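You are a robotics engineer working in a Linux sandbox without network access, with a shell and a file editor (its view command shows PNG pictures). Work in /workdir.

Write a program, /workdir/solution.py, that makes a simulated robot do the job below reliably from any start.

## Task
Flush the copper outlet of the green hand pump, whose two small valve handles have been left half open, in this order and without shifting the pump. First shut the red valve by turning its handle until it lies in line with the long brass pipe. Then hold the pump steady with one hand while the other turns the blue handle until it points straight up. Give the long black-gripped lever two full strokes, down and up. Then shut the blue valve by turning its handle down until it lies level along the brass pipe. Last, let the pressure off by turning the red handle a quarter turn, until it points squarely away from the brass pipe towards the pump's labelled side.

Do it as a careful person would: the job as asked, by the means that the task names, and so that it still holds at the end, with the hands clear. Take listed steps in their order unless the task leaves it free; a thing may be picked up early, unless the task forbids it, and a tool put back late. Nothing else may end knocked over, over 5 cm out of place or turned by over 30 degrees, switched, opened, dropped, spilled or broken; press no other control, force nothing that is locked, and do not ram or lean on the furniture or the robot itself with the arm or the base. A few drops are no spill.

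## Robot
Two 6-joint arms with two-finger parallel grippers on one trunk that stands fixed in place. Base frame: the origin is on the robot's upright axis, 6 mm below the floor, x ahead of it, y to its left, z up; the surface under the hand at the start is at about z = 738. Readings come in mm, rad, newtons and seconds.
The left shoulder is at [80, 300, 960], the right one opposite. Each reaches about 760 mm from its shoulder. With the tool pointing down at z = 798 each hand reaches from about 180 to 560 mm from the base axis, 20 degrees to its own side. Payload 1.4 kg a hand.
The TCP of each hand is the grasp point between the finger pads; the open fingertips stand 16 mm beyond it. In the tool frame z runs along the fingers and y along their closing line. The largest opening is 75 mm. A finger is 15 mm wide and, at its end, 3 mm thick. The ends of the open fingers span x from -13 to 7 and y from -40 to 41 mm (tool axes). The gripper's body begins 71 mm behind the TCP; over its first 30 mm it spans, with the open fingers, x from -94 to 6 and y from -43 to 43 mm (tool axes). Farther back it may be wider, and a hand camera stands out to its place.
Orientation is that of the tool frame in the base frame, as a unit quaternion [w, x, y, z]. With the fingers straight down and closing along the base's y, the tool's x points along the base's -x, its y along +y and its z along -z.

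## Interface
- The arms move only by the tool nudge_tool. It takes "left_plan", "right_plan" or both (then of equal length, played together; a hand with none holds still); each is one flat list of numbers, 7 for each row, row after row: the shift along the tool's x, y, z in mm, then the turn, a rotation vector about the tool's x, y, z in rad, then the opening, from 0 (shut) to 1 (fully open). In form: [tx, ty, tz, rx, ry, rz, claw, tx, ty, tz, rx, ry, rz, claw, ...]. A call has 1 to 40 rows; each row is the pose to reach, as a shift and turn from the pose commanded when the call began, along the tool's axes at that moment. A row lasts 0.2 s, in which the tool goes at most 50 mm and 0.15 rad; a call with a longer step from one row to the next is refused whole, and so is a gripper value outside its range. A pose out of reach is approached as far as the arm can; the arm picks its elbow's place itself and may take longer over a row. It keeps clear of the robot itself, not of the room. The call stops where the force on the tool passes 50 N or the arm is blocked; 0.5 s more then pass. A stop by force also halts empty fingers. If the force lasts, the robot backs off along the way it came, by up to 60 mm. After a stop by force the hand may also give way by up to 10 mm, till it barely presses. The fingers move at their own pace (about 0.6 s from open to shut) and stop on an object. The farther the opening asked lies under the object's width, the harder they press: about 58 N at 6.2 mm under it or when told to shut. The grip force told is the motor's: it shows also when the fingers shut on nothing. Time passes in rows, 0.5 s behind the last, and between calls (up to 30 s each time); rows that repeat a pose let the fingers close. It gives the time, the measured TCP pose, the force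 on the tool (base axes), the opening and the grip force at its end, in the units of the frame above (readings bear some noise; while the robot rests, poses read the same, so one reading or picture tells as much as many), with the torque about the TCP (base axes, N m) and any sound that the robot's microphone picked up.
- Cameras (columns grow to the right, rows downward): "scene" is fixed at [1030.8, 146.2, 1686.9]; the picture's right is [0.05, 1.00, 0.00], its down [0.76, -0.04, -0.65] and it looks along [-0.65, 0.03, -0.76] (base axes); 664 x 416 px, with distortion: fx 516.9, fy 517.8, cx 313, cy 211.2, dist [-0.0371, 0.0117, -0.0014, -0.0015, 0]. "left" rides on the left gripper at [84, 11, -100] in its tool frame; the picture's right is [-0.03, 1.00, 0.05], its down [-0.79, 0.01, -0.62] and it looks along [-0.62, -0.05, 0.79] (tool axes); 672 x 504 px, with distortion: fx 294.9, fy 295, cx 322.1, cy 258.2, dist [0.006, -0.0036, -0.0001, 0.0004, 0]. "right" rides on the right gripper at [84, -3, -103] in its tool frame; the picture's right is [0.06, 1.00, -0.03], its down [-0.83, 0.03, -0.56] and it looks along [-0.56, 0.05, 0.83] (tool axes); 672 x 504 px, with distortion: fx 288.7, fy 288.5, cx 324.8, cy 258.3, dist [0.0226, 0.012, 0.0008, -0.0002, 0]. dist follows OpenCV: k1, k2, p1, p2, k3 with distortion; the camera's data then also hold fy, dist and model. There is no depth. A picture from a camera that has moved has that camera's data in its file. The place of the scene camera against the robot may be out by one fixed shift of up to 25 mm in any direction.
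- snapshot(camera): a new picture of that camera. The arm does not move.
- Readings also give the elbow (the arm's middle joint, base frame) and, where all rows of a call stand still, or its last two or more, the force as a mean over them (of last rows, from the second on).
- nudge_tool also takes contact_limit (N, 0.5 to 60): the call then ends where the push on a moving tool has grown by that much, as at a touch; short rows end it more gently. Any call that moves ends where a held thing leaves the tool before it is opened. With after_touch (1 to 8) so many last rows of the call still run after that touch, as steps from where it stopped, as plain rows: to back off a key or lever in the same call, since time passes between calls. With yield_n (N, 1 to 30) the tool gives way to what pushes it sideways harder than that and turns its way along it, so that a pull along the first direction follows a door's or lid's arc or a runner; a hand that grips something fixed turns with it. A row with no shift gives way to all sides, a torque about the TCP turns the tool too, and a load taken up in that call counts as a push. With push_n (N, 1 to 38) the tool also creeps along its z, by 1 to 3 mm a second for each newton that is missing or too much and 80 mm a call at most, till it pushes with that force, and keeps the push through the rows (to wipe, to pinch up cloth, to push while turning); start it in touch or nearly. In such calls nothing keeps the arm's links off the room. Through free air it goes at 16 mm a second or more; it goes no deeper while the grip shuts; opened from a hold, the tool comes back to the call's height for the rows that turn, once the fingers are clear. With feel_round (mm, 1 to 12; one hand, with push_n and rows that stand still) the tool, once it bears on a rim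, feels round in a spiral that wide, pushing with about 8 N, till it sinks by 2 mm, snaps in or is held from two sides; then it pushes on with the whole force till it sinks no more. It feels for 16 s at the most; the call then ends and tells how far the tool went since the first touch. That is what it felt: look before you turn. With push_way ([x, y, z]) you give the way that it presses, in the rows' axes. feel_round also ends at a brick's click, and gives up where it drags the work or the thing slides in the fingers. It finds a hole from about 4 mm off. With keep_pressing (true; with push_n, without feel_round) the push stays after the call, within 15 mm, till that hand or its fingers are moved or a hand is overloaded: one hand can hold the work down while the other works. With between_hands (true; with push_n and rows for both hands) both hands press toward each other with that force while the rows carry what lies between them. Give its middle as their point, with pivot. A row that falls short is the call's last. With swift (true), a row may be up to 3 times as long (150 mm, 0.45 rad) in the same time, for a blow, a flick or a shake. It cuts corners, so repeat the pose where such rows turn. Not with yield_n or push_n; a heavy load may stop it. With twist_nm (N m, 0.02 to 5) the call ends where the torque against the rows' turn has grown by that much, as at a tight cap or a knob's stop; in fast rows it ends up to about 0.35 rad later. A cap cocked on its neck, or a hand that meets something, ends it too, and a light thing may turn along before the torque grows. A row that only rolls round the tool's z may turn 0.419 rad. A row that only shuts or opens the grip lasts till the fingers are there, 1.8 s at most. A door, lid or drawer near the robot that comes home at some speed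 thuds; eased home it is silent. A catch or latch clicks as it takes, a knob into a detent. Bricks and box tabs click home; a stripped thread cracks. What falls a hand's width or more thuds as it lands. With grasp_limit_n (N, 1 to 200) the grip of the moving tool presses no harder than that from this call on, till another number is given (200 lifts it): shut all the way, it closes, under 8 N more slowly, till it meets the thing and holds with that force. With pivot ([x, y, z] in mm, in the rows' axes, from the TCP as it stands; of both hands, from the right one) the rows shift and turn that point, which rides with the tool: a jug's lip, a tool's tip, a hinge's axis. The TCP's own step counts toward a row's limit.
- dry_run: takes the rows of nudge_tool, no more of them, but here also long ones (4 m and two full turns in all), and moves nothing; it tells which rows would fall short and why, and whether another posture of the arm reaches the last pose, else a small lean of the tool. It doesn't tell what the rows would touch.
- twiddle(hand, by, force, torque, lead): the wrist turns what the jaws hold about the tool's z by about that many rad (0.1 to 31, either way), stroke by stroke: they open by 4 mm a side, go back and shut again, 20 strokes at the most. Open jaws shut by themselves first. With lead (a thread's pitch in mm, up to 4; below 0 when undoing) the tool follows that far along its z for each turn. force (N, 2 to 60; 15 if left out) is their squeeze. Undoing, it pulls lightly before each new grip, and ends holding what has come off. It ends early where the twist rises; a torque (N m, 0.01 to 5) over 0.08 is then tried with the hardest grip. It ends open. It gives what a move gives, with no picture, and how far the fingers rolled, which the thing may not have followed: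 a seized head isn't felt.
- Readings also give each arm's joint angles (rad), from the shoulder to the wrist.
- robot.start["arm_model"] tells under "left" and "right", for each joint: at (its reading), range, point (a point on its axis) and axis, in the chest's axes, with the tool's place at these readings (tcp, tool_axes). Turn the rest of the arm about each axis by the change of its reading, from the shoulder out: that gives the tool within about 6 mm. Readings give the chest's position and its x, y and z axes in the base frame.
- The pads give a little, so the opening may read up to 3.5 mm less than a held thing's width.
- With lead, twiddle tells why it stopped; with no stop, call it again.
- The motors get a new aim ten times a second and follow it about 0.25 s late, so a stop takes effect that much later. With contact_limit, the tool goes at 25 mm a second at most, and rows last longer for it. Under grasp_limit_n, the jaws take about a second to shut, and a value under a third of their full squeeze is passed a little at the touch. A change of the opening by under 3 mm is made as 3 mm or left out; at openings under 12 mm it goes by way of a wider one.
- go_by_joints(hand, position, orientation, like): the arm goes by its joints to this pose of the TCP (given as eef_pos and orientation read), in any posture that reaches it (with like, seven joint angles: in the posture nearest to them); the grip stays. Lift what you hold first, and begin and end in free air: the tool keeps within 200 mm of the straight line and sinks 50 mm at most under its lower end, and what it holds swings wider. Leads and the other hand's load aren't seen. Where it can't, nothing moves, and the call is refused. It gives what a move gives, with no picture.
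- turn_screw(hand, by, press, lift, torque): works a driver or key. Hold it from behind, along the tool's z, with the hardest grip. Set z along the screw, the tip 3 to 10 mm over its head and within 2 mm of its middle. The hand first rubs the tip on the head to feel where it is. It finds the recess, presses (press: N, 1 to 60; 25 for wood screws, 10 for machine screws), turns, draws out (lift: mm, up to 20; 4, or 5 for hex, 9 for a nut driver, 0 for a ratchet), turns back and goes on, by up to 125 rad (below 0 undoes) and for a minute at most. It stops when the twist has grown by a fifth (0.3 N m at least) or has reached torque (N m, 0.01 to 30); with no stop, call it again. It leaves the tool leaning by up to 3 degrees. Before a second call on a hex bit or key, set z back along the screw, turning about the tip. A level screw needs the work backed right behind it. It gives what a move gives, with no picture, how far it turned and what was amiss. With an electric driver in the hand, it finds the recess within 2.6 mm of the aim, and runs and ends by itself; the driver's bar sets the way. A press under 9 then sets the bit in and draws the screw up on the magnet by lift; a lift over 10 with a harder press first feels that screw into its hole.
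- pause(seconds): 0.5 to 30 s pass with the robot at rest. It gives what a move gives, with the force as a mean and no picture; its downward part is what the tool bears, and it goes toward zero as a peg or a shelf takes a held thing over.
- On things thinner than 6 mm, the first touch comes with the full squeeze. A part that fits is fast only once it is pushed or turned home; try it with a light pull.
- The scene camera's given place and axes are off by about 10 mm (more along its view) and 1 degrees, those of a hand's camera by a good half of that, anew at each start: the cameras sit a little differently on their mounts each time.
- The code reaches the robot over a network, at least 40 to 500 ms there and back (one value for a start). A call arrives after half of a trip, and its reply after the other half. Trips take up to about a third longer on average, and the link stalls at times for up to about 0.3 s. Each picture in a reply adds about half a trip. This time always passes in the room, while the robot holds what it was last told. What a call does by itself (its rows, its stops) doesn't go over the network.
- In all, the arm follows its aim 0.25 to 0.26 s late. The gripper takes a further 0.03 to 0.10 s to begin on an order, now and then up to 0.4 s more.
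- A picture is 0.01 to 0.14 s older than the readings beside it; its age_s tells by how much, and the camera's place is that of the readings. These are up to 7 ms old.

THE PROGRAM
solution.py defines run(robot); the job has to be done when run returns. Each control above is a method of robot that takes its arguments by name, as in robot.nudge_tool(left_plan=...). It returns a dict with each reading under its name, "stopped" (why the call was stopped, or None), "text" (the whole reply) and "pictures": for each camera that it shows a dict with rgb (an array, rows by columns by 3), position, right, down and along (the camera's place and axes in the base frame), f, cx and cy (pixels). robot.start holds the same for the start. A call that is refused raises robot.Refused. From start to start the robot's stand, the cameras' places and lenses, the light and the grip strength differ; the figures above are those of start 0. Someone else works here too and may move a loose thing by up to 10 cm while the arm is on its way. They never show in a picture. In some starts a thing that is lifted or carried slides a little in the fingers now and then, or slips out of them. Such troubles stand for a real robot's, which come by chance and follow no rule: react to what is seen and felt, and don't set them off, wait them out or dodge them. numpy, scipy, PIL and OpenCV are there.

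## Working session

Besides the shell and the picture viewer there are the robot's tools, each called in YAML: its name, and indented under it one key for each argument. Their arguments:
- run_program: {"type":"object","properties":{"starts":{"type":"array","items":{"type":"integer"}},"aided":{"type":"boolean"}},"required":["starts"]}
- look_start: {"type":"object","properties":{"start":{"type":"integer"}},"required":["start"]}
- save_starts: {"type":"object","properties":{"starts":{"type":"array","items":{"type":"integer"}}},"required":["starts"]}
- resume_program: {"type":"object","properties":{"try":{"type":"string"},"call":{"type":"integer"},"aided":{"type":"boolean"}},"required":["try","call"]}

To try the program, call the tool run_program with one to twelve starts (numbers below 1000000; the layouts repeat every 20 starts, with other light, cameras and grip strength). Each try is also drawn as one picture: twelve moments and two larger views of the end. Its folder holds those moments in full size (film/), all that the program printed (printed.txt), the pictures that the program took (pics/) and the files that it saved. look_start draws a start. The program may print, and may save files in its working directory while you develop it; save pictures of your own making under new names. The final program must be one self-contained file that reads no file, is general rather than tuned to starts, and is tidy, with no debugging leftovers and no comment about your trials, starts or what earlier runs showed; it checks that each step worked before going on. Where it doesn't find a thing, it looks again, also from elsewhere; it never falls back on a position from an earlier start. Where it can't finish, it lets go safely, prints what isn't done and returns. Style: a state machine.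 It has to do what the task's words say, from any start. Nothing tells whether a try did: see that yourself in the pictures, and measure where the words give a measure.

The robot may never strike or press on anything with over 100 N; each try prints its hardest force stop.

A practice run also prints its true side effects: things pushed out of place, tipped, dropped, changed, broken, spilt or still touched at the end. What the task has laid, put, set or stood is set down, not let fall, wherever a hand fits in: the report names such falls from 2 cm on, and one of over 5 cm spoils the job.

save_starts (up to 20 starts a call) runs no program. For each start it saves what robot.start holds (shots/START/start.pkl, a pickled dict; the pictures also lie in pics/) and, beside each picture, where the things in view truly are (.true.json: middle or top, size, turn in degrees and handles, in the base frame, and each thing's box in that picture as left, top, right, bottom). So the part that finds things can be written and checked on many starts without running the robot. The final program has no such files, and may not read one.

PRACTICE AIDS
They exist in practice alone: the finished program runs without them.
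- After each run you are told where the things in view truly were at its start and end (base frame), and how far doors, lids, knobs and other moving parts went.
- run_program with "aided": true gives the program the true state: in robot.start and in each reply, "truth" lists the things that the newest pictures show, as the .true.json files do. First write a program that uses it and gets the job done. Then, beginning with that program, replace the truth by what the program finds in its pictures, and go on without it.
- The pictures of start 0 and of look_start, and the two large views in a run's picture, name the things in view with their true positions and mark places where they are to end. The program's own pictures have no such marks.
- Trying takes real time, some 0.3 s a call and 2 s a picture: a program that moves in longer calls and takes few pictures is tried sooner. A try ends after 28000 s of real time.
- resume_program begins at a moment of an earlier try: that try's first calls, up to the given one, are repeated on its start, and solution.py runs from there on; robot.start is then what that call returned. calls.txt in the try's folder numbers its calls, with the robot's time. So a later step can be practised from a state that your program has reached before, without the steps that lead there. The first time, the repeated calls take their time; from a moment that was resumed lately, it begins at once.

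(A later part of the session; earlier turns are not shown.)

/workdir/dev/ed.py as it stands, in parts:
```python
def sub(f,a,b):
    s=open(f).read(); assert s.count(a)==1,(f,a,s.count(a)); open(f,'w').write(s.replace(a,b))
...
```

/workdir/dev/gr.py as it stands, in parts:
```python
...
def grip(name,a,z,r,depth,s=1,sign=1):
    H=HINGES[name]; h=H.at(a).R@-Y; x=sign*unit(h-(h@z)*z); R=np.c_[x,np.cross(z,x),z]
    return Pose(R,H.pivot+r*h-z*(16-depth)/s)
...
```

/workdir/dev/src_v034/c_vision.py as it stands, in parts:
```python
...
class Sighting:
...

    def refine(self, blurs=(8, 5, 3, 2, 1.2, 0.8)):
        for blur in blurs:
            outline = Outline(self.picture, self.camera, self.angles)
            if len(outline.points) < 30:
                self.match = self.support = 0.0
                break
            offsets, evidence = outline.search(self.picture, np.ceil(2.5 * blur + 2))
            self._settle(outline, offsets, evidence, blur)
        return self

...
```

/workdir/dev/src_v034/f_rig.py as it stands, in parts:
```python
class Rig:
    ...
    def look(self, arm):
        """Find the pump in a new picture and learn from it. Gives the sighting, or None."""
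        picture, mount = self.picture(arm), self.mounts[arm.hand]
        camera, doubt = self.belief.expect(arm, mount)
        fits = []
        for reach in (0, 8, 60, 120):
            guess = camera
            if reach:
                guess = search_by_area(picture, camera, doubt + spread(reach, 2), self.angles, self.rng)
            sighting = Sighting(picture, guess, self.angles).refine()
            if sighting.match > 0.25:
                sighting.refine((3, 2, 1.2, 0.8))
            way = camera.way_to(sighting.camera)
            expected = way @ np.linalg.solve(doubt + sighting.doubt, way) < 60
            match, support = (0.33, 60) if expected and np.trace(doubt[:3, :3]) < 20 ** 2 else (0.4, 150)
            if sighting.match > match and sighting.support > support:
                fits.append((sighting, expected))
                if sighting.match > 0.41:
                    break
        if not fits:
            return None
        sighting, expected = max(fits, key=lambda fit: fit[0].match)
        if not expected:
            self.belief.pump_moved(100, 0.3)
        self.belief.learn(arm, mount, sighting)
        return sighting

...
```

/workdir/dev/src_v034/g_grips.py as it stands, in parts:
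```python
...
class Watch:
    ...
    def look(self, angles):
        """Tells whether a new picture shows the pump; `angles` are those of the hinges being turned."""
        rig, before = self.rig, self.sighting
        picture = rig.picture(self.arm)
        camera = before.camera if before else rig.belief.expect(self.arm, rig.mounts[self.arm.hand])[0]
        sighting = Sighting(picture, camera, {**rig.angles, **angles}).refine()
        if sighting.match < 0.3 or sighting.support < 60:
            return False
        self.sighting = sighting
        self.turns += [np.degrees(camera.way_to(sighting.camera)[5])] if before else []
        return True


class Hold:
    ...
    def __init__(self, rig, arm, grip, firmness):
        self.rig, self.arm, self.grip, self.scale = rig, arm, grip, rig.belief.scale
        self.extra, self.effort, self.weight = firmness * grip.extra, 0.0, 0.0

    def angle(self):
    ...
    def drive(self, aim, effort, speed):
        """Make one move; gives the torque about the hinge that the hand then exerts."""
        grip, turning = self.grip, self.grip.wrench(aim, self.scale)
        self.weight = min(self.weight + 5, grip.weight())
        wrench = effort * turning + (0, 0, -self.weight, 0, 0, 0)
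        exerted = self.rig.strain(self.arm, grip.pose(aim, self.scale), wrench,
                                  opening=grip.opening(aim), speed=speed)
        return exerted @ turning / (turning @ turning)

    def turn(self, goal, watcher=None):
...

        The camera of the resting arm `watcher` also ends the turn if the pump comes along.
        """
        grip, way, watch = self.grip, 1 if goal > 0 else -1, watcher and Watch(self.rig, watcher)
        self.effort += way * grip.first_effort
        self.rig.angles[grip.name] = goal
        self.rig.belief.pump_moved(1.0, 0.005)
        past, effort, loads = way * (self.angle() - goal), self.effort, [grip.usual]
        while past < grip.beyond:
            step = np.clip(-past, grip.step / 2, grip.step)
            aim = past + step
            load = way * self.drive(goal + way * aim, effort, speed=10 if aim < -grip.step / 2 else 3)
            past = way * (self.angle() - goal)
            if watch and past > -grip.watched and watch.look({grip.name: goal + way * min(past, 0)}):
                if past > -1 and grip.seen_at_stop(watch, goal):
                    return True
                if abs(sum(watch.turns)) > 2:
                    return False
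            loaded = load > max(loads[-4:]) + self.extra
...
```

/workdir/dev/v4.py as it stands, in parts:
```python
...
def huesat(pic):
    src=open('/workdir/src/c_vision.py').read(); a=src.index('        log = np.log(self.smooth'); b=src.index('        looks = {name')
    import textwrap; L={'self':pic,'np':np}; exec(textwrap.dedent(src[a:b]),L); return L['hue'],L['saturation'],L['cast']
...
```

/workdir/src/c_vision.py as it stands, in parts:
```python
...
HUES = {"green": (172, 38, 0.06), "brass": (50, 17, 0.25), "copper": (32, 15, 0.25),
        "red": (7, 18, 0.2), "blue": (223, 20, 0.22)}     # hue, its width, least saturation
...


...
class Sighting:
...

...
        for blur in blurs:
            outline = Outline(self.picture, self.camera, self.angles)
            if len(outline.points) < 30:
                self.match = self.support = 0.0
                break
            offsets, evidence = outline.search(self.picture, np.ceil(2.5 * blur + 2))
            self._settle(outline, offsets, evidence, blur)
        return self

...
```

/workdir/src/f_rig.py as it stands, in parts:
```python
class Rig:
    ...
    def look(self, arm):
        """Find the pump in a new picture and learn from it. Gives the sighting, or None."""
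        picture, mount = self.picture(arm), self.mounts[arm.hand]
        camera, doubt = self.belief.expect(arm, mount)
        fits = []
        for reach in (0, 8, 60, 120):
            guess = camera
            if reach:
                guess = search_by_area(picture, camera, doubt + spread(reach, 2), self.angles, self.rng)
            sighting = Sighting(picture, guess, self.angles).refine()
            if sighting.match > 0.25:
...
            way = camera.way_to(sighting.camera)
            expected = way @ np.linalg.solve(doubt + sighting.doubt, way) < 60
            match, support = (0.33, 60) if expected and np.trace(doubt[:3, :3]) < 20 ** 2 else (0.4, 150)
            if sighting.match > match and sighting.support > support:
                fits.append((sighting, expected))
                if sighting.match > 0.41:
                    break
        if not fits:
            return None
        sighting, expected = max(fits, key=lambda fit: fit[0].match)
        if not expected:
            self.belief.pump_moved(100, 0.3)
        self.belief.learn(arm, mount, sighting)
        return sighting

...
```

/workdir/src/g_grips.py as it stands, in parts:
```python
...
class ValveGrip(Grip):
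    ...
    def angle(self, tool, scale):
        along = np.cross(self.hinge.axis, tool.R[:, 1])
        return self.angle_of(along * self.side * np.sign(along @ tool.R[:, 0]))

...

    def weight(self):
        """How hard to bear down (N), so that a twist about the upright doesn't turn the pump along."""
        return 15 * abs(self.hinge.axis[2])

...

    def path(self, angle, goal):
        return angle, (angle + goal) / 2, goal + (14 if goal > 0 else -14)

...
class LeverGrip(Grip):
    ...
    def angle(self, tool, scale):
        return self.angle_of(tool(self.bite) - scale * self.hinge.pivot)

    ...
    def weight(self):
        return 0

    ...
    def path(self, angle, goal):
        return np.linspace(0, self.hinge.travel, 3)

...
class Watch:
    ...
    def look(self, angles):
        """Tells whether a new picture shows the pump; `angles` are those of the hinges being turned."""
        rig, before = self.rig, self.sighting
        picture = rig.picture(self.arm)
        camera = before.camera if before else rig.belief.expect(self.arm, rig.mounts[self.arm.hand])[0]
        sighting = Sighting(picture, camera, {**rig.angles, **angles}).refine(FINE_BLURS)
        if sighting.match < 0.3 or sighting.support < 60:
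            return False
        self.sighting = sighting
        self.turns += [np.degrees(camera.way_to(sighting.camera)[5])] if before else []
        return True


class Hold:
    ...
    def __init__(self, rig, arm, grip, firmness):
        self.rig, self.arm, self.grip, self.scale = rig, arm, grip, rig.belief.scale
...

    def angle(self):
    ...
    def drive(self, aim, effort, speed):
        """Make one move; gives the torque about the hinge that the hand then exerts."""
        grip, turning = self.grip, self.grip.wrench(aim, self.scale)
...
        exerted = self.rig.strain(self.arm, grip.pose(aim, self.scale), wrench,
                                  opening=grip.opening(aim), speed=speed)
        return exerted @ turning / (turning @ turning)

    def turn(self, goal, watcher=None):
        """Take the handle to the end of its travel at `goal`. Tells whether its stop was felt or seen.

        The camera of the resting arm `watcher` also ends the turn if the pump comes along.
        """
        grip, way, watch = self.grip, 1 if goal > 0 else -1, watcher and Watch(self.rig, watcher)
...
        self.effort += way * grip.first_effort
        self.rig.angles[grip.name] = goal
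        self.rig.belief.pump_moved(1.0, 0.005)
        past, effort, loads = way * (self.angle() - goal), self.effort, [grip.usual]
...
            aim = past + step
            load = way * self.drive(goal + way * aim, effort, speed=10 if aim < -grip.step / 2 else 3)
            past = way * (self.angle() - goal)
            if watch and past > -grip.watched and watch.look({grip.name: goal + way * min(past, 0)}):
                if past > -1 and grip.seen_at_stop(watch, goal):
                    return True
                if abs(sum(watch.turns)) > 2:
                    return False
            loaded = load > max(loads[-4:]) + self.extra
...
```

```bash
cd /workdir && diff <(cat src/*.py) dev/solution_v034.py && cp -r src dev/src_v034; python - <<'EOF'
import sys; sys.path.insert(0,'dev')
from ed import *
f='src/g_grips.py'
sub(f,'''        return 15 * abs(self.hinge.axis[2])

''','''        return 15 * abs(self.hinge.axis[2])

    def needs_stop(self, goal):
        """A valve is shut against its stop, but one on an upright hinge is only opened up to it."""
        return goal == 0 or not self.weight()

''')
sub(f,'''    def weight(self):
        return 0

''','''    def weight(self):
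        return 0

    def needs_stop(self, goal):
        return True

''')
sub(f,'''{**rig.angles, **angles}).refine()''','''{**rig.angles, **angles}).refine(FINE_BLURS)''')
sub(f,'''        self.extra, self.effort, self.weight = firmness * grip.extra, 0.0, 0.0
''','''        self.firmness, self.extra, self.effort = firmness, firmness * grip.extra, 0.0
''')
sub(f,'''        self.weight = min(self.weight + 5, grip.weight())
        wrench = effort * turning + (0, 0, -self.weight, 0, 0, 0)
''','''        wrench = effort * turning + (0, 0, -grip.weight(), 0, 0, 0)
''')
sub(f,'''        self.effort += way * grip.first_effort
''','''        if grip.weight():
            self.drive(self.angle(), 0, speed=3)
        farthest = grip.beyond if grip.needs_stop(goal) or self.firmness > 1 else 0
        self.effort += way * grip.first_effort
''')
sub(f,'''        while past < grip.beyond:
            step = np.clip(-past, grip.step / 2, grip.step)
''','''        while past < farthest:
            step = min(np.clip(-past, grip.step / 2, grip.step), farthest + 1 - past)
''')
f='src/c_vision.py'
sub(f,'''    def refine(self, blurs=(8, 5, 3, 2, 1.2, 0.8)):''','''    def refine(self, blurs=(8, 5, *FINE_BLURS)):''')
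sub(f,'''# hue, its width, least saturation
''','''# hue, its width, least saturation
FINE_BLURS = (3, 2, 1.2, 0.8)       # pixels, for fitting an outline that lies nearly right
''')
sub('src/f_rig.py','sighting.refine((3, 2, 1.2, 0.8))','sighting.refine(FINE_BLURS)')
EOF
dev/build.sh dev/harness.py
```

```text
1253 solution.py
```

run_program:
  starts: [36545,35524,17356,1020,39608,11]
  aided: true

```text
start 36545: the program ran to its end; ended at 420 s after 266 calls; force stops 0; side effects: none; picture: runs/037_start36545/film.png
truly, at the start (base frame, mm): red release valve middle [574.0, 56.0, 967.0], turned to 45.0 degrees (shut 0.0, open 90.0); green test pump middle [639.0, 26.0, 920.0], turned -96.0 degrees; blue stub valve middle [552.0, -104.0, 994.0], turned to 45.0 degrees (shut 0.0, open 90.0); pump lever middle [680.0, 17.0, 1127.0], turned to -0.0 degrees (shut 0.0, open 36.0); narrow waste elbow middle [355.0, -347.0, 813.0], turned 1.0 degrees; wide waste elbow middle [473.0, -416.0, 816.0], turned -65.0 degrees; swept waste tee middle [531.0, -485.0, 815.0], turned -61.0 degrees; waste pipe adaptor middle [478.0, -532.0, 815.0], turned -96.0 degrees; small double pipe clip middle [606.0, -445.0, 799.0], turned -72.0 degrees; small clip jaw middle [679.0, 282.0, 830.0], turned to -5.0 degrees (shut -5.0, open 20.0); small loose clip right lid middle [627.0, -459.0, 799.0], turned to -0.0 degrees (shut 0.0, open 150.0); front right small clip lid middle [688.0, 281.0, 836.0], turned to -0.0 degrees (shut 0.0, open 150.0); swept waste bend middle [389.0, -606.0, 816.0], turned -130.0 degrees; clear pipe clip bag middle [710.0, -300.0, 823.0], turned -96.0 degrees; large double pipe clip middle [580.0, -567.0, 799.0], turned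 -69.0 degrees; valve cap middle [522.0, -614.0, 832.0], turned -96.0 degrees
truly, at the end (base frame, mm): red release valve middle [568.0, 76.0, 967.0], turned to 88.4 degrees (shut 0.0, open 90.0); green test pump middle [639.0, 27.0, 920.0], turned -97.0 degrees; blue stub valve middle [549.0, -112.0, 970.0], turned to -0.0 degrees (shut 0.0, open 90.0); pump lever middle [679.0, 17.0, 1127.0], turned to -0.0 degrees (shut 0.0, open 36.0); pump gauge needle middle [593.0, 165.0, 1003.0], turned to 0.0 degrees (shut 0.0, open 270.0); narrow waste elbow middle [355.0, -347.0, 813.0], turned 1.0 degrees; brass blanking cap middle [586.0, 2.0, 972.0], turned -97.0 degrees; wide waste elbow middle [473.0, -416.0, 816.0], turned -65.0 degrees; pump piston middle [693.0, 130.0, 998.0], slid to 0.0 (shut 0.0, open 42.0)
truly, parts that move: red release valve turns from 0 (shut) to 90 (open) degrees: 45 at the start, 0 to 88.4 on the way, 88.4 at the end; blue stub valve turns from 0 (shut) to 90 (open) degrees: 45 at the start, -0 to 90 on the way, -0 at the end; pump lever turns from 0 (shut) to 36 (open) degrees: -0 at the start, -0 to 36 on the way, -0 at the end; small clip jaw turns from -5 (shut) to 20 (open) degrees: -5 at the start, -5 to -5 on the way, -5 at the end; small loose clip right lid turns from 0 (shut) to 150 (open) degrees: -0 at the start, -0 to -0 on the way, -0 at the end; front right small clip lid turns from 0 (shut) to 150 (open) degrees: -0 at the start, -0 to -0 on the way, -0 at the end; large clip jaw turns from -5 (shut) to 20 (open) degrees: -5 at the start, -5 to -5 on the way, -5 at the end; pump piston slides from 0 (shut) to 42 (open) mm: 0 at the start, 0 to 41.4 on the way, 0 at the end

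start 35524: the program ran to its end; ended at 373 s after 263 calls; force stops 0; side effects: none; picture: runs/037_start35524/film.png
truly, at the start (base frame, mm): red release valve middle [557.0, 24.0, 965.0], turned to 45.0 degrees (shut 0.0, open 90.0); green test pump middle [624.0, -2.0, 918.0], turned -93.0 degrees; blue stub valve middle [544.0, -136.0, 993.0], turned to 45.0 degrees (shut 0.0, open 90.0); pump lever middle [665.0, -9.0, 1125.0], turned to -0.0 degrees (shut 0.0, open 36.0); narrow waste elbow middle [367.0, -411.0, 811.0], turned -38.0 degrees; wide waste elbow middle [481.0, -453.0, 814.0], turned -62.0 degrees; small clip jaw middle [651.0, 256.0, 828.0], turned to -5.0 degrees (shut -5.0, open 20.0); front right small clip lid middle [660.0, 255.0, 835.0], turned to -0.0 degrees (shut 0.0, open 150.0); swept waste tee middle [543.0, -518.0, 813.0], turned -58.0 degrees; small loose clip left lid middle [623.0, -450.0, 797.0], turned to -0.0 degrees (shut 0.0, open 150.0); small double pipe clip middle [615.0, -475.0, 797.0], turned -69.0 degrees; waste pipe adaptor middle [492.0, -568.0, 813.0], turned -93.0 degrees; wide waste pipe middle [491.0, 576.0, 811.0], turned -93.0 degrees; small loose clip right lid middle [637.0, -488.0, 797.0], turned to -0.0 degrees (shut 0.0, open 150.0); swept waste bend middle [390.0, -607.0, 814.0], turned 177.0 degrees; clear pipe clip bag middle [713.0, -325.0, 821.0], turned -93.0 degrees
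truly, at the end (base frame, mm): red release valve middle [550.0, 45.0, 965.0], turned to 90.0 degrees (shut 0.0, open 90.0); green test pump middle [624.0, -2.0, 918.0], turned -94.0 degrees; blue stub valve middle [541.0, -145.0, 968.0], turned to -0.0 degrees (shut 0.0, open 90.0); pump lever middle [665.0, -9.0, 1125.0], turned to -0.0 degrees (shut 0.0, open 36.0); pump gauge needle middle [572.0, 135.0, 1001.0], turned to 0.0 degrees (shut 0.0, open 270.0); brass blanking cap middle [572.0, -29.0, 970.0], turned -94.0 degrees; narrow waste elbow middle [367.0, -411.0, 811.0], turned -38.0 degrees; pump piston middle [672.0, 104.0, 997.0], slid to 0.0 (shut 0.0, open 43.0); wide waste elbow middle [481.0, -453.0, 814.0], turned -62.0 degrees
truly, parts that move: red release valve turns from 0 (shut) to 90 (open) degrees: 45 at the start, -0 to 90 on the way, 90 at the end; blue stub valve turns from 0 (shut) to 90 (open) degrees: 45 at the start, -0 to 90 on the way, -0 at the end; pump lever turns from 0 (shut) to 36 (open) degrees: -0 at the start, -0 to 36 on the way, -0 at the end; small clip jaw turns from -5 (shut) to 20 (open) degrees: -5 at the start, -5 to -5 on the way, -5 at the end; front right small clip lid turns from 0 (shut) to 150 (open) degrees: -0 at the start, -0 to -0 on the way, -0 at the end; small loose clip left lid turns from 0 (shut) to 150 (open) degrees: -0 at the start, -0 to -0 on the way, -0 at the end; small loose clip right lid turns from 0 (shut) to 150 (open) degrees: -0 at the start, -0 to -0 on the way, -0 at the end; large loose clip left lid turns from 0 (shut) to 150 (open) degrees: 97 at the start, 97 to 97 on the way, 97 at the end

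start 17356: the program ran to its end; ended at 419 s after 260 calls; force stops 0; side effects: none; picture: runs/037_start17356/film.png
truly, at the start (base frame, mm): red release valve middle [543.0, 87.0, 992.0], turned to 45.0 degrees (shut 0.0, open 90.0); green test pump middle [613.0, 60.0, 944.0], turned -93.0 degrees; blue stub valve middle [531.0, -79.0, 1021.0], turned to 45.0 degrees (shut 0.0, open 90.0); pump lever middle [655.0, 54.0, 1157.0], turned to -0.0 degrees (shut 0.0, open 36.0); narrow waste elbow middle [396.0, -326.0, 833.0], turned -29.0 degrees; wide waste elbow middle [470.0, -406.0, 836.0], turned -62.0 degrees; washing-up liquid middle [487.0, 383.0, 931.0], turned 48.0 degrees; swept waste tee middle [536.0, -473.0, 836.0], turned -58.0 degrees; waste pipe adaptor middle [484.0, -526.0, 835.0], turned -93.0 degrees; small loose clip left lid middle [617.0, -402.0, 818.0], turned to -0.0 degrees (shut 0.0, open 150.0); small double pipe clip middle [610.0, -427.0, 818.0], turned -69.0 degrees; small loose clip right lid middle [633.0, -440.0, 818.0], turned to -0.0 degrees (shut 0.0, open 150.0); clear pipe clip bag middle [708.0, -271.0, 844.0], turned -93.0 degrees; large double pipe clip middle [592.0, -555.0, 819.0], turned -66.0 degrees; large clip jaw middle [604.0, -557.0, 819.0], turned to -5.0 degrees (shut -5.0, open 20.0); air admittance valve middle [534.0, -608.0, 830.0], turned -93.0 degrees
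truly, at the end (base frame, mm): red release valve middle [536.0, 107.0, 992.0], turned to 89.4 degrees (shut 0.0, open 90.0); green test pump middle [612.0, 60.0, 944.0], turned -93.0 degrees; blue stub valve middle [530.0, -89.0, 995.0], turned to -0.0 degrees (shut 0.0, open 90.0); pump lever middle [655.0, 53.0, 1157.0], turned to -0.0 degrees (shut 0.0, open 36.0); pump gauge needle middle [556.0, 200.0, 1030.0], turned to 0.0 degrees (shut 0.0, open 270.0); narrow waste elbow middle [396.0, -326.0, 833.0], turned -29.0 degrees; brass blanking cap middle [559.0, 31.0, 997.0], turned -93.0 degrees; washing-up liquid middle [487.0, 383.0, 931.0], turned 48.0 degrees; pump piston middle [660.0, 170.0, 1025.0], slid to 0.0 (shut 0.0, open 44.0); wide waste elbow middle [470.0, -406.0, 836.0], turned -62.0 degrees
truly, parts that move: red release valve turns from 0 (shut) to 90 (open) degrees: 45 at the start, -0 to 89.4 on the way, 89.4 at the end; blue stub valve turns from 0 (shut) to 90 (open) degrees: 45 at the start, -0 to 90 on the way, -0 at the end; pump lever turns from 0 (shut) to 36 (open) degrees: -0 at the start, -0 to 36 on the way, -0 at the end; small loose clip left lid turns from 0 (shut) to 150 (open) degrees: -0 at the start, -0 to -0 on the way, -0 at the end; small loose clip right lid turns from 0 (shut) to 150 (open) degrees: -0 at the start, -0 to -0 on the way, -0 at the end; large clip jaw turns from -5 (shut) to 20 (open) degrees: -5 at the start, -5 to -5 on the way, -5 at the end; pump piston slides from 0 (shut) to 44 (open) mm: 0 at the start, 0 to 42.8 on the way, 0 at the end; pump gauge needle turns from 0 (shut) to 270 (open) degrees: 0 at the start, 0 to 0 on the way, 0 at the end

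start 1020: the program ran to its end; ended at 422 s after 267 calls; force stops 0; side effects: none; picture: runs/037_start1020/film.png
truly, at the start (base frame, mm): red release valve middle [568.0, 215.0, 902.0], turned to 45.0 degrees (shut 0.0, open 90.0); green test pump middle [634.0, 200.0, 858.0], turned -85.0 degrees; blue stub valve middle [579.0, 65.0, 927.0], turned to 45.0 degrees (shut 0.0, open 90.0); pump lever middle [672.0, 199.0, 1050.0], turned to -0.0 degrees (shut 0.0, open 36.0); narrow waste elbow middle [461.0, -205.0, 758.0], turned -25.0 degrees; wide waste elbow middle [565.0, -234.0, 761.0], turned -54.0 degrees; cream cleaner flip lid middle [440.0, 515.0, 940.0], turned to -0.0 degrees (shut 0.0, open 150.0); cream cleaner middle [440.0, 515.0, 837.0], turned 37.0 degrees; waste pipe adaptor middle [592.0, -339.0, 760.0], turned -85.0 degrees; brass blanking cap middle [590.0, 166.0, 906.0], turned -85.0 degrees; swept waste bend middle [540.0, -436.0, 761.0], turned -136.0 degrees; pump piston middle [662.0, 304.0, 931.0], slid to 0.0 (shut 0.0, open 39.0); swept waste tee middle [632.0, -286.0, 761.0], turned -50.0 degrees; large push-fit coupler collet middle [476.0, -531.0, 756.0], slid to -0.0 (shut 0.0, open 1.0); large push-fit coupler collar middle [491.0, -526.0, 756.0], turned to -0.0 degrees (shut 0.0, open 90.0); large push-fit coupler middle [509.0, -519.0, 756.0], turned 18.0 degrees
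truly, at the end (base frame, mm): red release valve middle [560.0, 233.0, 902.0], turned to 90.0 degrees (shut 0.0, open 90.0); green test pump middle [634.0, 201.0, 858.0], turned -84.0 degrees; blue stub valve middle [580.0, 57.0, 904.0], turned to -0.0 degrees (shut 0.0, open 90.0); pump lever middle [673.0, 201.0, 1050.0], turned to -0.0 degrees (shut 0.0, open 36.0); pump gauge needle middle [565.0, 318.0, 935.0], turned to 0.0 degrees (shut 0.0, open 270.0); brass blanking cap middle [591.0, 168.0, 906.0], turned -84.0 degrees; cream cleaner flip lid middle [440.0, 515.0, 940.0], turned to -0.0 degrees (shut 0.0, open 150.0); narrow waste elbow middle [461.0, -205.0, 758.0], turned -25.0 degrees; pump piston middle [663.0, 306.0, 931.0], slid to 0.0 (shut 0.0, open 39.0); wide waste elbow middle [565.0, -234.0, 761.0], turned -54.0 degrees
truly, parts that move: red release valve turns from 0 (shut) to 90 (open) degrees: 45 at the start, -0 to 90 on the way, 90 at the end; blue stub valve turns from 0 (shut) to 90 (open) degrees: 45 at the start, -0 to 90 on the way, -0 at the end; pump lever turns from 0 (shut) to 36 (open) degrees: -0 at the start, -0 to 36 on the way, -0 at the end; cream cleaner flip lid turns from 0 (shut) to 150 (open) degrees: -0 at the start, -0 to -0 on the way, -0 at the end; pump piston slides from 0 (shut) to 39 (open) mm: 0 at the start, 0 to 38.5 on the way, 0 at the end; large push-fit coupler collet slides from 0 (shut) to 1 (open) mm: -0 at the start, -0 to -0 on the way, -0 at the end; large push-fit coupler collar turns from 0 (shut) to 90 (open) degrees: -0 at the start, -0 to -0 on the way, -0 at the end; large push-fit coupler collar turns from 0 (shut) to 90 (open) degrees: -0 at the start, -0 to -0 on the way, -0 at the end

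start 39608: the program ran to its end; ended at 414 s after 275 calls; force stops 0; side effects: none; picture: runs/037_start39608/film.png
truly, at the start (base frame, mm): red release valve middle [626.0, 79.0, 904.0], turned to 45.0 degrees (shut 0.0, open 90.0); green test pump middle [688.0, 52.0, 861.0], turned -95.0 degrees; blue stub valve middle [609.0, -70.0, 930.0], turned to 45.0 degrees (shut 0.0, open 90.0); pump lever middle [726.0, 44.0, 1053.0], turned to -0.0 degrees (shut 0.0, open 36.0); cream cleaner middle [568.0, 324.0, 839.0], turned -45.0 degrees; cream cleaner flip lid middle [568.0, 324.0, 943.0], turned to -0.0 degrees (shut 0.0, open 150.0); narrow waste elbow middle [441.0, -370.0, 761.0], turned -18.0 degrees; lid middle [497.0, -235.0, 923.0], turned -169.0 degrees; furniture polish can middle [497.0, -235.0, 834.0], turned -169.0 degrees; wide waste elbow middle [540.0, -361.0, 763.0], turned -65.0 degrees; waste pipe adaptor middle [546.0, -469.0, 763.0], turned -95.0 degrees; swept waste bend middle [465.0, -546.0, 764.0], turned -99.0 degrees; swept waste tee middle [595.0, -424.0, 763.0], turned -60.0 degrees; brass blanking cap middle [639.0, 28.0, 909.0], turned -95.0 degrees; large push-fit coupler collar middle [412.0, -633.0, 759.0], turned to -0.0 degrees (shut 0.0, open 90.0); pump piston middle [736.0, 149.0, 933.0], slid to 0.0 (shut 0.0, open 39.0)
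truly, at the end (base frame, mm): red release valve middle [621.0, 97.0, 904.0], turned to 89.8 degrees (shut 0.0, open 90.0); green test pump middle [688.0, 52.0, 861.0], turned -95.0 degrees; blue stub valve middle [607.0, -79.0, 907.0], turned to -0.0 degrees (shut 0.0, open 90.0); pump lever middle [726.0, 44.0, 1053.0], turned to -0.0 degrees (shut 0.0, open 36.0); lid middle [497.0, -235.0, 923.0], turned -169.0 degrees; cream cleaner flip lid middle [568.0, 324.0, 943.0], turned to -0.0 degrees (shut 0.0, open 150.0); furniture polish can middle [497.0, -235.0, 834.0], turned -169.0 degrees; pump gauge needle middle [643.0, 180.0, 938.0], turned to 0.0 degrees (shut 0.0, open 270.0); cream cleaner middle [568.0, 324.0, 839.0], turned -45.0 degrees; narrow waste elbow middle [441.0, -370.0, 761.0], turned -18.0 degrees; brass blanking cap middle [639.0, 28.0, 909.0], turned -95.0 degrees
truly, parts that move: red release valve turns from 0 (shut) to 90 (open) degrees: 45 at the start, -0 to 89.8 on the way, 89.8 at the end; blue stub valve turns from 0 (shut) to 90 (open) degrees: 45 at the start, -0 to 90 on the way, -0 at the end; pump lever turns from 0 (shut) to 36 (open) degrees: -0 at the start, -0 to 36 on the way, -0 at the end; cream cleaner flip lid turns from 0 (shut) to 150 (open) degrees: -0 at the start, -0 to -0 on the way, -0 at the end; large push-fit coupler collar turns from 0 (shut) to 90 (open) degrees: -0 at the start, -0 to -0 on the way, -0 at the end; pump piston slides from 0 (shut) to 39 (open) mm: 0 at the start, 0 to 38.5 on the way, 0 at the end; large push-fit coupler collar turns from 0 (shut) to 90 (open) degrees: -0 at the start, -0 to -0 on the way, -0 at the end; large push-fit coupler collar turns from 0 (shut) to 90 (open)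 degrees: -0 at the start, -0 to -0 on the way, -0 at the end

start 11: the program ran to its end; ended at 440 s after 318 calls; force stops 0; side effects: none; picture: runs/037_start11/film.png
truly, at the start (base frame, mm): red release valve middle [566.0, 63.0, 996.0], turned to 45.0 degrees (shut 0.0, open 90.0); green test pump middle [636.0, 35.0, 948.0], turned -93.0 degrees; blue stub valve middle [552.0, -104.0, 1025.0], turned to 45.0 degrees (shut 0.0, open 90.0); pump lever middle [678.0, 28.0, 1163.0], turned to -0.0 degrees (shut 0.0, open 36.0); narrow waste elbow middle [374.0, -385.0, 836.0], turned -83.0 degrees; wide waste elbow middle [487.0, -433.0, 839.0], turned -62.0 degrees; swept waste tee middle [552.0, -501.0, 838.0], turned -58.0 degrees; waste pipe adaptor middle [499.0, -553.0, 838.0], turned -93.0 degrees; small loose clip left lid middle [635.0, -430.0, 821.0], turned to -0.0 degrees (shut 0.0, open 150.0); small double pipe clip middle [627.0, -456.0, 821.0], turned -69.0 degrees; small loose clip right lid middle [650.0, -469.0, 821.0], turned to -0.0 degrees (shut 0.0, open 150.0); large loose clip left lid middle [615.0, -538.0, 821.0], turned to 97.0 degrees (shut 0.0, open 150.0); long plastic pipe middle [718.0, 376.0, 851.0], turned -93.0 degrees; swept waste bend middle [441.0, -625.0, 839.0], turned -172.0 degrees; clear pipe clip bag middle [728.0, -300.0, 847.0], turned -93.0 degrees; pump piston middle [685.0, 146.0, 1029.0], slid to 0.0 (shut 0.0, open 44.0)
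truly, at the end (base frame, mm): red release valve middle [559.0, 83.0, 996.0], turned to 90.0 degrees (shut 0.0, open 90.0); green test pump middle [635.0, 35.0, 948.0], turned -94.0 degrees; blue stub valve middle [550.0, -114.0, 999.0], turned to -0.0 degrees (shut 0.0, open 90.0); pump lever middle [678.0, 28.0, 1163.0], turned to -0.0 degrees (shut 0.0, open 36.0); pump gauge needle middle [580.0, 177.0, 1034.0], turned to 0.0 degrees (shut 0.0, open 270.0); narrow waste elbow middle [374.0, -385.0, 836.0], turned -83.0 degrees; brass blanking cap middle [581.0, 6.0, 1001.0], turned -94.0 degrees; pump piston middle [685.0, 146.0, 1029.0], slid to 0.0 (shut 0.0, open 44.0); wide waste elbow middle [487.0, -433.0, 839.0], turned -62.0 degrees
truly, parts that move: red release valve turns from 0 (shut) to 90 (open) degrees: 45 at the start, -0 to 90 on the way, 90 at the end; blue stub valve turns from 0 (shut) to 90 (open) degrees: 45 at the start, -0 to 90 on the way, -0 at the end; pump lever turns from 0 (shut) to 36 (open) degrees: -0 at the start, -0 to 36 on the way, -0 at the end; small loose clip left lid turns from 0 (shut) to 150 (open) degrees: -0 at the start, -0 to -0 on the way, -0 at the end; small loose clip right lid turns from 0 (shut) to 150 (open) degrees: -0 at the start, -0 to -0 on the way, -0 at the end; large loose clip left lid turns from 0 (shut) to 150 (open) degrees: 97 at the start, 97 to 97 on the way, 97 at the end; pump piston slides from 0 (shut) to 44 (open) mm: 0 at the start, 0 to 43.1 on the way, 0 at the end; pump gauge needle turns from 0 (shut) to 270 (open) degrees: 0 at the start, 0 to 0 on the way, 0 at the end
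```

```bash
cd /workdir && python dev/sum.py 037 | cut -c1-260; for d in runs/037*; do echo $d; grep -E "take|WATCH" $d/out.txt | awk '/take/{printf "\n  %s%s:",$2,$3} /WATCH/{printf " %s",$NF}'; echo; done
```

```text
== 037_start1020
 r=43.0 l=35.6 b=45.0
red0 at[0,0,0]lag3 | n13 end-3.7 true -0 ld0.8/1.0 gap14-15 z0..2 F6 r=0.0 hold[0,1,0]lag3 47.1
blue0 at[-1,-1,0]lag5 | n10 end90.7 true 90 ld0.9/1.6 gap13-14 z-2..-1 F8 b=89.0 l=36.0
lever0 at[0,1,0]lag5 {#121 heard: thud} l=-0.4 | n10 end-0.3 true 0 ld2.2/3.6 gap33-45 z-2..1 F10 l=36.0 | n10 end36.5 true 36 ld0.5/3.6 gap33-45 z1..5 F11 {#143 heard: thud} l=-0.4 | n11 end-0.7 true 0 ld2.2/5.1 gap33-45 z-3..2 F7 l=36.0 | n11 end37.5 true 36
blue1 at[-4,1,-1]lag6 | n18 end-3.4 true -0 ld0.9/1.5 gap13-14 z-0..2 F7 b=1.0
red8 at[-2,3,2]lag4 |NOSTOP n17 end91.5 true 90 ld0.9/1.0 gap13-16 z-3..4 F6 r=88.0 DONE  minmatch [0.39, 78.0] [0.52, 179.0] [0.46, 213.0]
== 037_start11
 look#3l:NONE r=44.0 b=44.0 l=36.0
red2 at[0,-1,0]lag4 | n18 end-13.5 true -0 ld0.8/1.3 gap16-19 z-1..3 F12 r=-1.0 hold[-3,0,0]lag3 53.0
blue0 at[0,0,0]lag3 | n11 end92.1 true 90 ld0.9/1.7 gap15-16 z-2..0 F7 b=89.0 l=36.0
lever6 at[0,1,-1]lag6 {#131 heard: thud} l=0.0 | n10 end-0.7 true 0 ld3.4/6.7 gap33-45 z-3..-1 F16 l=36.0 | n11 end37.2 true 36 ld4.5/8.1 gap33-45 z-0..4 F16 {#155 heard: thud} l=0.0 | n11 end-0.7 true 0 ld4.5/7.3 gap34-45 z-4..-1 F16 l=36.0 | n11 end37.2 true
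blue0 at[-1,0,0]lag3 | n19 end-4.5 true -0 ld0.9/1.4 gap15-17 z-1..1 F7 b=1.0
red8 at[0,3,2]lag3 |NOSTOP n17 end91.9 true 83 ld0.9/1.0 gap16-19 z-1..6 F8 r=83.0 !!Could not open the red valve: the red handle stands 7 degrees short. r=83.0 b=1.0 l=36.0
red8 at[1,0,0]lag4 | n7 end92.6 true 90 ld0.8/1.5 gap15-15 z2..3 F7 r=90.0 DONE  minmatch [0.38, 91.0] [0.54, 167.0] [0.47, 267.0]
== 037_start17356
 r=45.0 l=36.0 b=44.0
red0 at[-2,-2,1]lag3 | n13 end-4.6 true -0 ld0.8/1.2 gap16-17 z3..4 F8 r=-1.0 hold[-1,1,-1]lag2 52.5
blue0 at[1,0,0]lag3 | n9 end92.0 true 90 ld0.8/1.2 gap15-16 z-3..-1 F8 b=89.0 l=36.0
lever0 at[0,1,0]lag3 {#116 heard: thud} l=0.0 | n10 end-1.0 true 0 ld4.3/6.7 gap33-45 z-3..0 F13 l=36.0 | n11 end37.6 true 36 ld3.2/6.7 gap33-45 z3..6 F15 {#140 heard: thud} l=0.0 | n11 end-1.1 true 0 ld4.1/6.3 gap33-45 z-3..1 F13 l=36.0 | n11 end37.2 true 36 
blue1 at[0,1,1]lag4 | n17 end-3.6 true -0 ld0.9/1.2 gap15-16 z-0..2 F5 b=1.0
red8 at[1,2,1]lag4 |NOSTOP n16 end91.5 true 89 ld0.9/1.0 gap15-18 z-3..5 F6 r=88.0 DONE  minmatch [0.4, 90.0] [0.48, 175.0] [0.43, 221.0]
== 037_start35524
 r=44.0 b=44.0 l=36.0
red1 at[1,-1,1]lag5 | n13 end-3.5 true -0 ld0.7/1.1 gap15-16 z4..6 F7 r=0.0 hold[-3,0,0]lag4 50.8
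blue0 at[0,1,-1]lag4 | n10 end91.1 true 90 ld0.9/1.5 gap14-15 z-2..0 F8 b=88.0 l=35.6
lever3 at[0,-1,0]lag6 {#120 heard: thud} l=-0.4 | n10 end-0.6 true 0 ld5.0/7.1 gap33-45 z-3..-0 F12 l=35.6 | n10 end36.1 true 36 ld3.6/7.6 gap33-44 z2..4 F16 {#142 heard: thud} l=0.0 | n10 end-0.5 true 0 ld4.1/6.1 gap33-45 z-3..2 F11 l=35.6 | n11 end38.1 true 
blue0 at[-1,1,0]lag3 | n18 end-4.3 true -0 ld0.9/1.4 gap14-16 z-2..1 F6 b=1.0
red8 at[1,-2,-1]lag5 |NOSTOP n16 end92.2 true 90 ld0.7/0.8 gap14-16 z-2..3 F7 r=89.0 DONE  minmatch [0.42, 84.0] [0.48, 217.0] [0.43, 201.0]
== 037_start36545
 r=43.0 l=36.0 b=44.0
red2 at[0,1,1]lag6 | n16 end-8.5 true -0 ld0.8/1.2 gap16-17 z2..5 F8 r=1.0 hold[0,0,0]lag4 50.8
blue0 at[-2,0,0]lag4 | n10 end91.7 true 90 ld0.9/1.4 gap14-15 z-1..2 F9 b=89.0 l=36.0
lever3 at[2,-3,0]lag7 {#126 heard: thud} l=0.0 | n10 end-0.5 true 0 ld6.1/7.0 gap33-45 z-3..-1 F16 l=36.0 | n10 end36.0 true 36 ld2.7/6.7 gap33-44 z2..4 F16 {#149 heard: thud} l=0.0 | n10 end-0.7 true 0 ld4.1/6.3 gap33-45 z-2..2 F11 l=36.0 | n10 end36.0 true 3
blue0 at[-3,1,1]lag4 | n18 end-4.1 true -0 ld0.9/1.3 gap14-16 z-1..2 F4 b=0.0
red8 at[1,2,-1]lag5 |NOSTOP n16 end90.4 true 88 ld0.9/1.0 gap14-17 z-2..4 F6 r=87.0 DONE  minmatch [0.4, 130.0] [0.48, 206.0] [0.41, 234.0]
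== 037_start39608
 r=44.0 l=36.0 b=44.0
red2 at[0,-2,-1]lag4 | n16 end-10.4 true -0 ld0.7/1.2 gap14-16 z0..4 F9 r=1.0 hold[-4,0,-1]lag6 47.3
blue0 at[-1,1,0]lag4 | n9 end91.4 true 90 ld0.8/1.1 gap13-14 z-2..-0 F7 b=89.0 l=36.0
lever3 at[0,0,0]lag6 {#125 heard: thud} l=-0.4 | n12 end-0.8 true 0 ld4.1/6.0 gap34-45 z-2..4 F15 l=36.0 | n11 end38.4 true 36 ld4.0/6.3 gap34-45 z2..4 F17 {#151 heard: thud} l=-0.4 | n13 end-0.7 true 0 ld4.1/7.3 gap33-45 z-2..4 F16 l=36.0 | n11 end37.5 true 3
blue1 at[2,-1,0]lag4 | n16 end-2.2 true -0 ld0.8/1.3 gap13-14 z-2..0 F6 b=0.0
red8 at[0,-1,0]lag6 |NOSTOP n16 end91.6 true 90 ld0.8/0.8 gap13-15 z0..5 F8 r=89.0 DONE  minmatch [0.43, 83.0] [0.51, 141.0] [0.44, 182.0]
runs/037_start1020

  red0: 73.8 73.8 73.8 73.8 73.8 73.8 73.8 73.8 73.8 73.8 73.8 73.8
  blue0:
  lever0: 73.8 73.8 73.6 73.6
  blue1:
  red8: 73.8 73.8 73.8 73.8 73.8 73.8 73.8 73.8 73.8 73.8 73.8 73.8 73.8 73.8 73.8 73.8
runs/037_start11

  red2: 65.1 65.1 65.1 65.1 65.1 65.1 65.1 65.1 65.1 65.1 65.1 65.1 65.1 65.1 65.1 65.1 65.1
  blue0:
  lever6: 65.1 65.1 65.1 65.1
  blue0:
  red8: 64.5 64.5 64.5 64.5 64.5 64.5 64.5 64.5 64.5 64.5 64.5 64.5 64.5 64.5 64.5 64.5
  red8: 64.5 64.5 64.5 64.5 64.5 64.5
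runs/037_start17356

  red0: 65.7 65.7 65.7 65.7 65.7 65.7 65.7 65.7 65.7 65.7 65.7 65.7
  blue0:
  lever0: 65.7 65.7 65.7 65.5
  blue1:
  red8: 65.5 65.5 65.5 65.5 65.5 65.5 65.5 65.5 65.5 65.5 65.5 65.5 65.5 65.5 65.5
runs/037_start35524

  red1: 64.9 64.9 64.9 64.9 64.9 64.9 64.9 64.9 64.9 64.9 64.9 64.9
  blue0:
  lever3: 65.1 65.1 64.9 64.9
  blue0:
  red8: 64.3 64.3 64.3 64.3 64.3 64.3 64.3 64.3 64.3 64.3 64.3 64.3 64.3 64.3 64.3
runs/037_start36545

  red2: 62.1 62.1 62.1 62.1 62.1 62.1 62.1 62.1 62.1 62.1 62.1 62.1 62.1 62.1 62.1
  blue0:
  lever3: 62.2 62.2 62.2 62.2
  blue0:
  red8: 61.6 61.6 61.6 61.6 61.6 61.6 61.6 61.6 61.6 61.6 61.6 61.4 61.4 61.4 61.4
runs/037_start39608

  red2: 63.0 63.0 63.0 63.0 63.0 63.0 63.0 63.0 63.0 63.0 63.0 63.0 63.0 63.0 63.0
  blue0:
  lever3: 63.0 63.0 63.0 63.0
  blue1:
  red8: 62.8 62.8 62.8 62.8 62.8 62.8 62.8 62.8 62.8 62.8 62.8 62.8 62.8 62.8 62.8
```

```bash
cd /workdir && for d in runs/037_start11 runs/037_start39608 runs/037_start36545; do echo == $d; grep -E "take|turned|>|fingers 0" $d/out.txt | awk '/fingers 0/&&!n++{print} /take red/{p=!k++} /take (blue|lever)/{p=0} p' | sed 's/ b 45.*//' | cut -c1-120; done
```

```text
== runs/037_start11
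  fingers 0 16.1 [-0.   0.   0.3] 53.0 TRUE r 45
take red 2
   > 43.8 44.1 u 0.00 [-3.8 -5.2  3. ] 16.3 [-0. -1. 15.] tq 0.17 r 44
   > 37.1 40.7 u -0.40 [-2.4 -6.2  3.3] 16.1 [-7.  5. 11.] tq 0.87 r 42
   > 33.7 37.0 u -0.58 [-1.9 -6.8  2.9] 16.3 [-6.  2. 11.] tq 0.75 r 39
   > 30.0 33.1 u -0.74 [-0.8 -7.4  2.4] 16.3 [-5.  1. 12.] tq 0.73 r 36
   > 26.1 28.7 u -0.90 [-0.5 -7.8  1.9] 16.6 [-6.  2. 11.] tq 0.73 r 32
   > 21.7 24.1 u -1.03 [ 0.3 -8.2  1.4] 16.6 [-7.  0. 11.] tq 0.78 r 28
   > 17.1 19.4 u -1.15 [ 1.  -9.1  1. ] 16.8 [-7.  1. 10.] tq 0.76 r 24
   > 12.4 14.6 u -1.26 [ 1.9 -9.2  0.4] 17.0 [-6.  0. 10.] tq 0.80 r 20
   > 7.6 10.0 u -1.37 [ 2.3 -9.5 -0.1] 17.3 [-8.  0. 12.] tq 0.79 r 17
   > 3.0 4.9 u -1.49 [ 2.7 -9.6 -0.8] 17.5 [-1. -5. 14.] tq 0.83 r 13
   > 0.0 2.1 u -1.59 [  3.2 -10.1  -0.8] 17.8 [-12.   2.   8.] tq 0.85 r 11
   > -1.4 -0.3 u -1.70 [  3.3 -10.1  -1. ] 17.8 [-9. -2. 11.] tq 0.84 r 9
   > -3.8 -2.6 u -1.75 [ 3.9 -9.3 -0.6] 18.0 [-8. -2. 11.] tq 0.78 r 7
   > -6.1 -5.2 u -1.81 [ 3.9 -8.3  0.1] 18.0 [-8. -1.  9.] tq 0.82 r 5
   > -8.7 -8.0 u -1.85 [ 4.3 -6.9  0.5] 18.0 [-7. -1.  9.] tq 0.95 r 3
   > -11.5 -10.8 u -1.89 [ 4.  -5.4  0.8] 18.2 [ 1. -8. 16.] tq 0.91 r 1
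   > -14.3 -12.5 u -1.92 [ 4.3 -4.9  1.3] 18.5 [-6. -1. 10.] tq 0.98 r -0
   > -16.0 -13.5 u -2.01 [ 4.4 -4.8  1.2] 18.7 [-8. -0. 11.] tq 1.28 r -0
turned red 0.0 True
  fingers 0 53.0 [ 0.  -0.2  0.2] 16.2 TRUE r 0
  fingers 0 15.6 [ 0.   2.5 -0.3] 53.5 TRUE r 0
== runs/037_start39608
  fingers 0 14.4 [-0.   2.1 -0.4] 58.9 TRUE r 45
take red 2
   > 45.0 44.9 u 0.00 [-5.4 -4.2  3.7] 14.6 [ 0. -0. 13.] tq 0.07 r 45
   > 37.9 40.8 u -0.40 [-4.6 -5.   4. ] 14.4 [-6.  2. 13.] tq 0.67 r 42
   > 33.8 36.4 u -0.54 [-3.9 -5.6  3.6] 14.6 [-5.  2. 13.] tq 0.72 r 38
   > 29.4 31.9 u -0.68 [-3.5 -6.2  3.2] 14.6 [-8.  3. 12.] tq 0.77 r 34
   > 24.9 27.5 u -0.80 [-2.4 -6.4  3.1] 14.7 [-7.  2. 12.] tq 0.72 r 30
   > 20.5 22.8 u -0.93 [-2.  -6.6  2.2] 14.8 [-4. -0. 12.] tq 0.67 r 26
   > 15.8 18.1 u -1.04 [-1.2 -7.3  2.1] 15.0 [-6.  0. 13.] tq 0.77 r 22
   > 11.1 13.4 u -1.16 [-0.7 -7.5  1.6] 15.1 [-7.  0. 12.] tq 0.69 r 18
   > 6.4 8.3 u -1.27 [-0.3 -7.7  1.2] 15.3 [-8.  1. 13.] tq 0.88 r 14
   > 1.3 3.3 u -1.37 [ 0.2 -8.   0.9] 15.5 [-8.  0. 12.] tq 0.81 r 10
   > -0.2 0.7 u -1.47 [ 0.6 -7.7  0.2] 15.7 [ 3. -6. 14.] tq 0.78 r 8
   > -2.8 -1.3 u -1.51 [ 1.1 -7.6  0.6] 15.7 [-6. -2. 12.] tq 0.73 r 6
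   > -4.8 -3.6 u -1.59 [ 0.9 -6.7  1. ] 16.0 [-5. -2. 11.] tq 0.75 r 5
   > -7.1 -6.4 u -1.65 [ 1.5 -5.5  1.5] 16.0 [ 1. -5. 13.] tq 0.73 r 3
   > -9.9 -9.4 u -1.68 [ 1.4 -4.   1.8] 16.1 [ 4. -7. 14.] tq 0.70 r 0
   > -12.9 -10.4 u -1.71 [ 1.3 -3.8  1.9] 16.2 [ 2. -4. 13.] tq 1.18 r -0
turned red 0.0 True
  fingers 0 47.3 [0.5 0.  0.1] 18.4 TRUE r 0
  fingers 0 13.9 [-0.2 -0.8  0.7] 59.4 TRUE r 0
== runs/037_start36545
  fingers 0 15.5 [-0.2 -0.3  0.1] 59.1 TRUE r 45
take red 2
   > 44.5 44.7 u 0.00 [-4.8 -2.6  4.9] 15.6 [ 1. -1. 14.] tq 0.01 r 45
   > 37.7 41.3 u -0.40 [-4.1 -3.1  4.6] 15.5 [-5.  3. 12.] tq 0.77 r 42
   > 34.3 37.6 u -0.58 [-3.7 -3.8  4.3] 15.6 [-2. -0. 13.] tq 0.77 r 39
   > 30.6 33.7 u -0.75 [-3.1 -4.1  4. ] 15.6 [-4.  2. 11.] tq 0.79 r 36
   > 26.7 29.7 u -0.90 [-2.9 -4.5  3.7] 15.6 [-2. -1. 12.] tq 0.79 r 32
   > 22.7 25.5 u -1.05 [-2.2 -5.   3.4] 16.0 [-6. -0. 11.] tq 0.84 r 29
   > 18.5 21.0 u -1.19 [-1.8 -5.2  3.1] 16.0 [-6.  0. 12.] tq 0.83 r 24
   > 14.0 16.1 u -1.32 [-1.5 -5.4  2.8] 16.0 [-6.  1. 12.] tq 0.85 r 20
   > 9.1 11.3 u -1.42 [-1.4 -5.6  2.7] 16.2 [-6. -1. 12.] tq 0.91 r 16
   > 4.3 6.4 u -1.53 [-0.6 -6.1  2.2] 16.3 [-6. -1. 11.] tq 0.85 r 12
   > 0.0 1.7 u -1.63 [-0.4 -6.4  2. ] 16.7 [-8.  1. 11.] tq 0.98 r 8
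   > -1.8 -0.4 u -1.72 [-0.3 -6.2  2.2] 16.7 [-6. -0. 10.] tq 0.85 r 6
   > -3.9 -2.3 u -1.79 [-0.1 -5.6  2.5] 16.7 [-5. -1. 11.] tq 0.84 r 4
   > -5.8 -5.2 u -1.87 [ 0.1 -4.3  3.2] 16.8 [ 1. -6. 13.] tq 0.85 r 2
   > -8.7 -7.8 u -1.90 [ 0.6 -3.2  4. ] 17.0 [-5. -2. 11.] tq 0.88 r 0
   > -11.3 -8.5 u -1.94 [ 0.6 -3.1  3.9] 17.2 [-4. -2. 11.] tq 1.24 r -0
turned red 0.0 True
  fingers 0 50.8 [-0.1 -0.1 -0.1] 18.0 TRUE r 0
  fingers 0 15.1 [-1.1  0.6  0.5] 58.9 TRUE r 0
```

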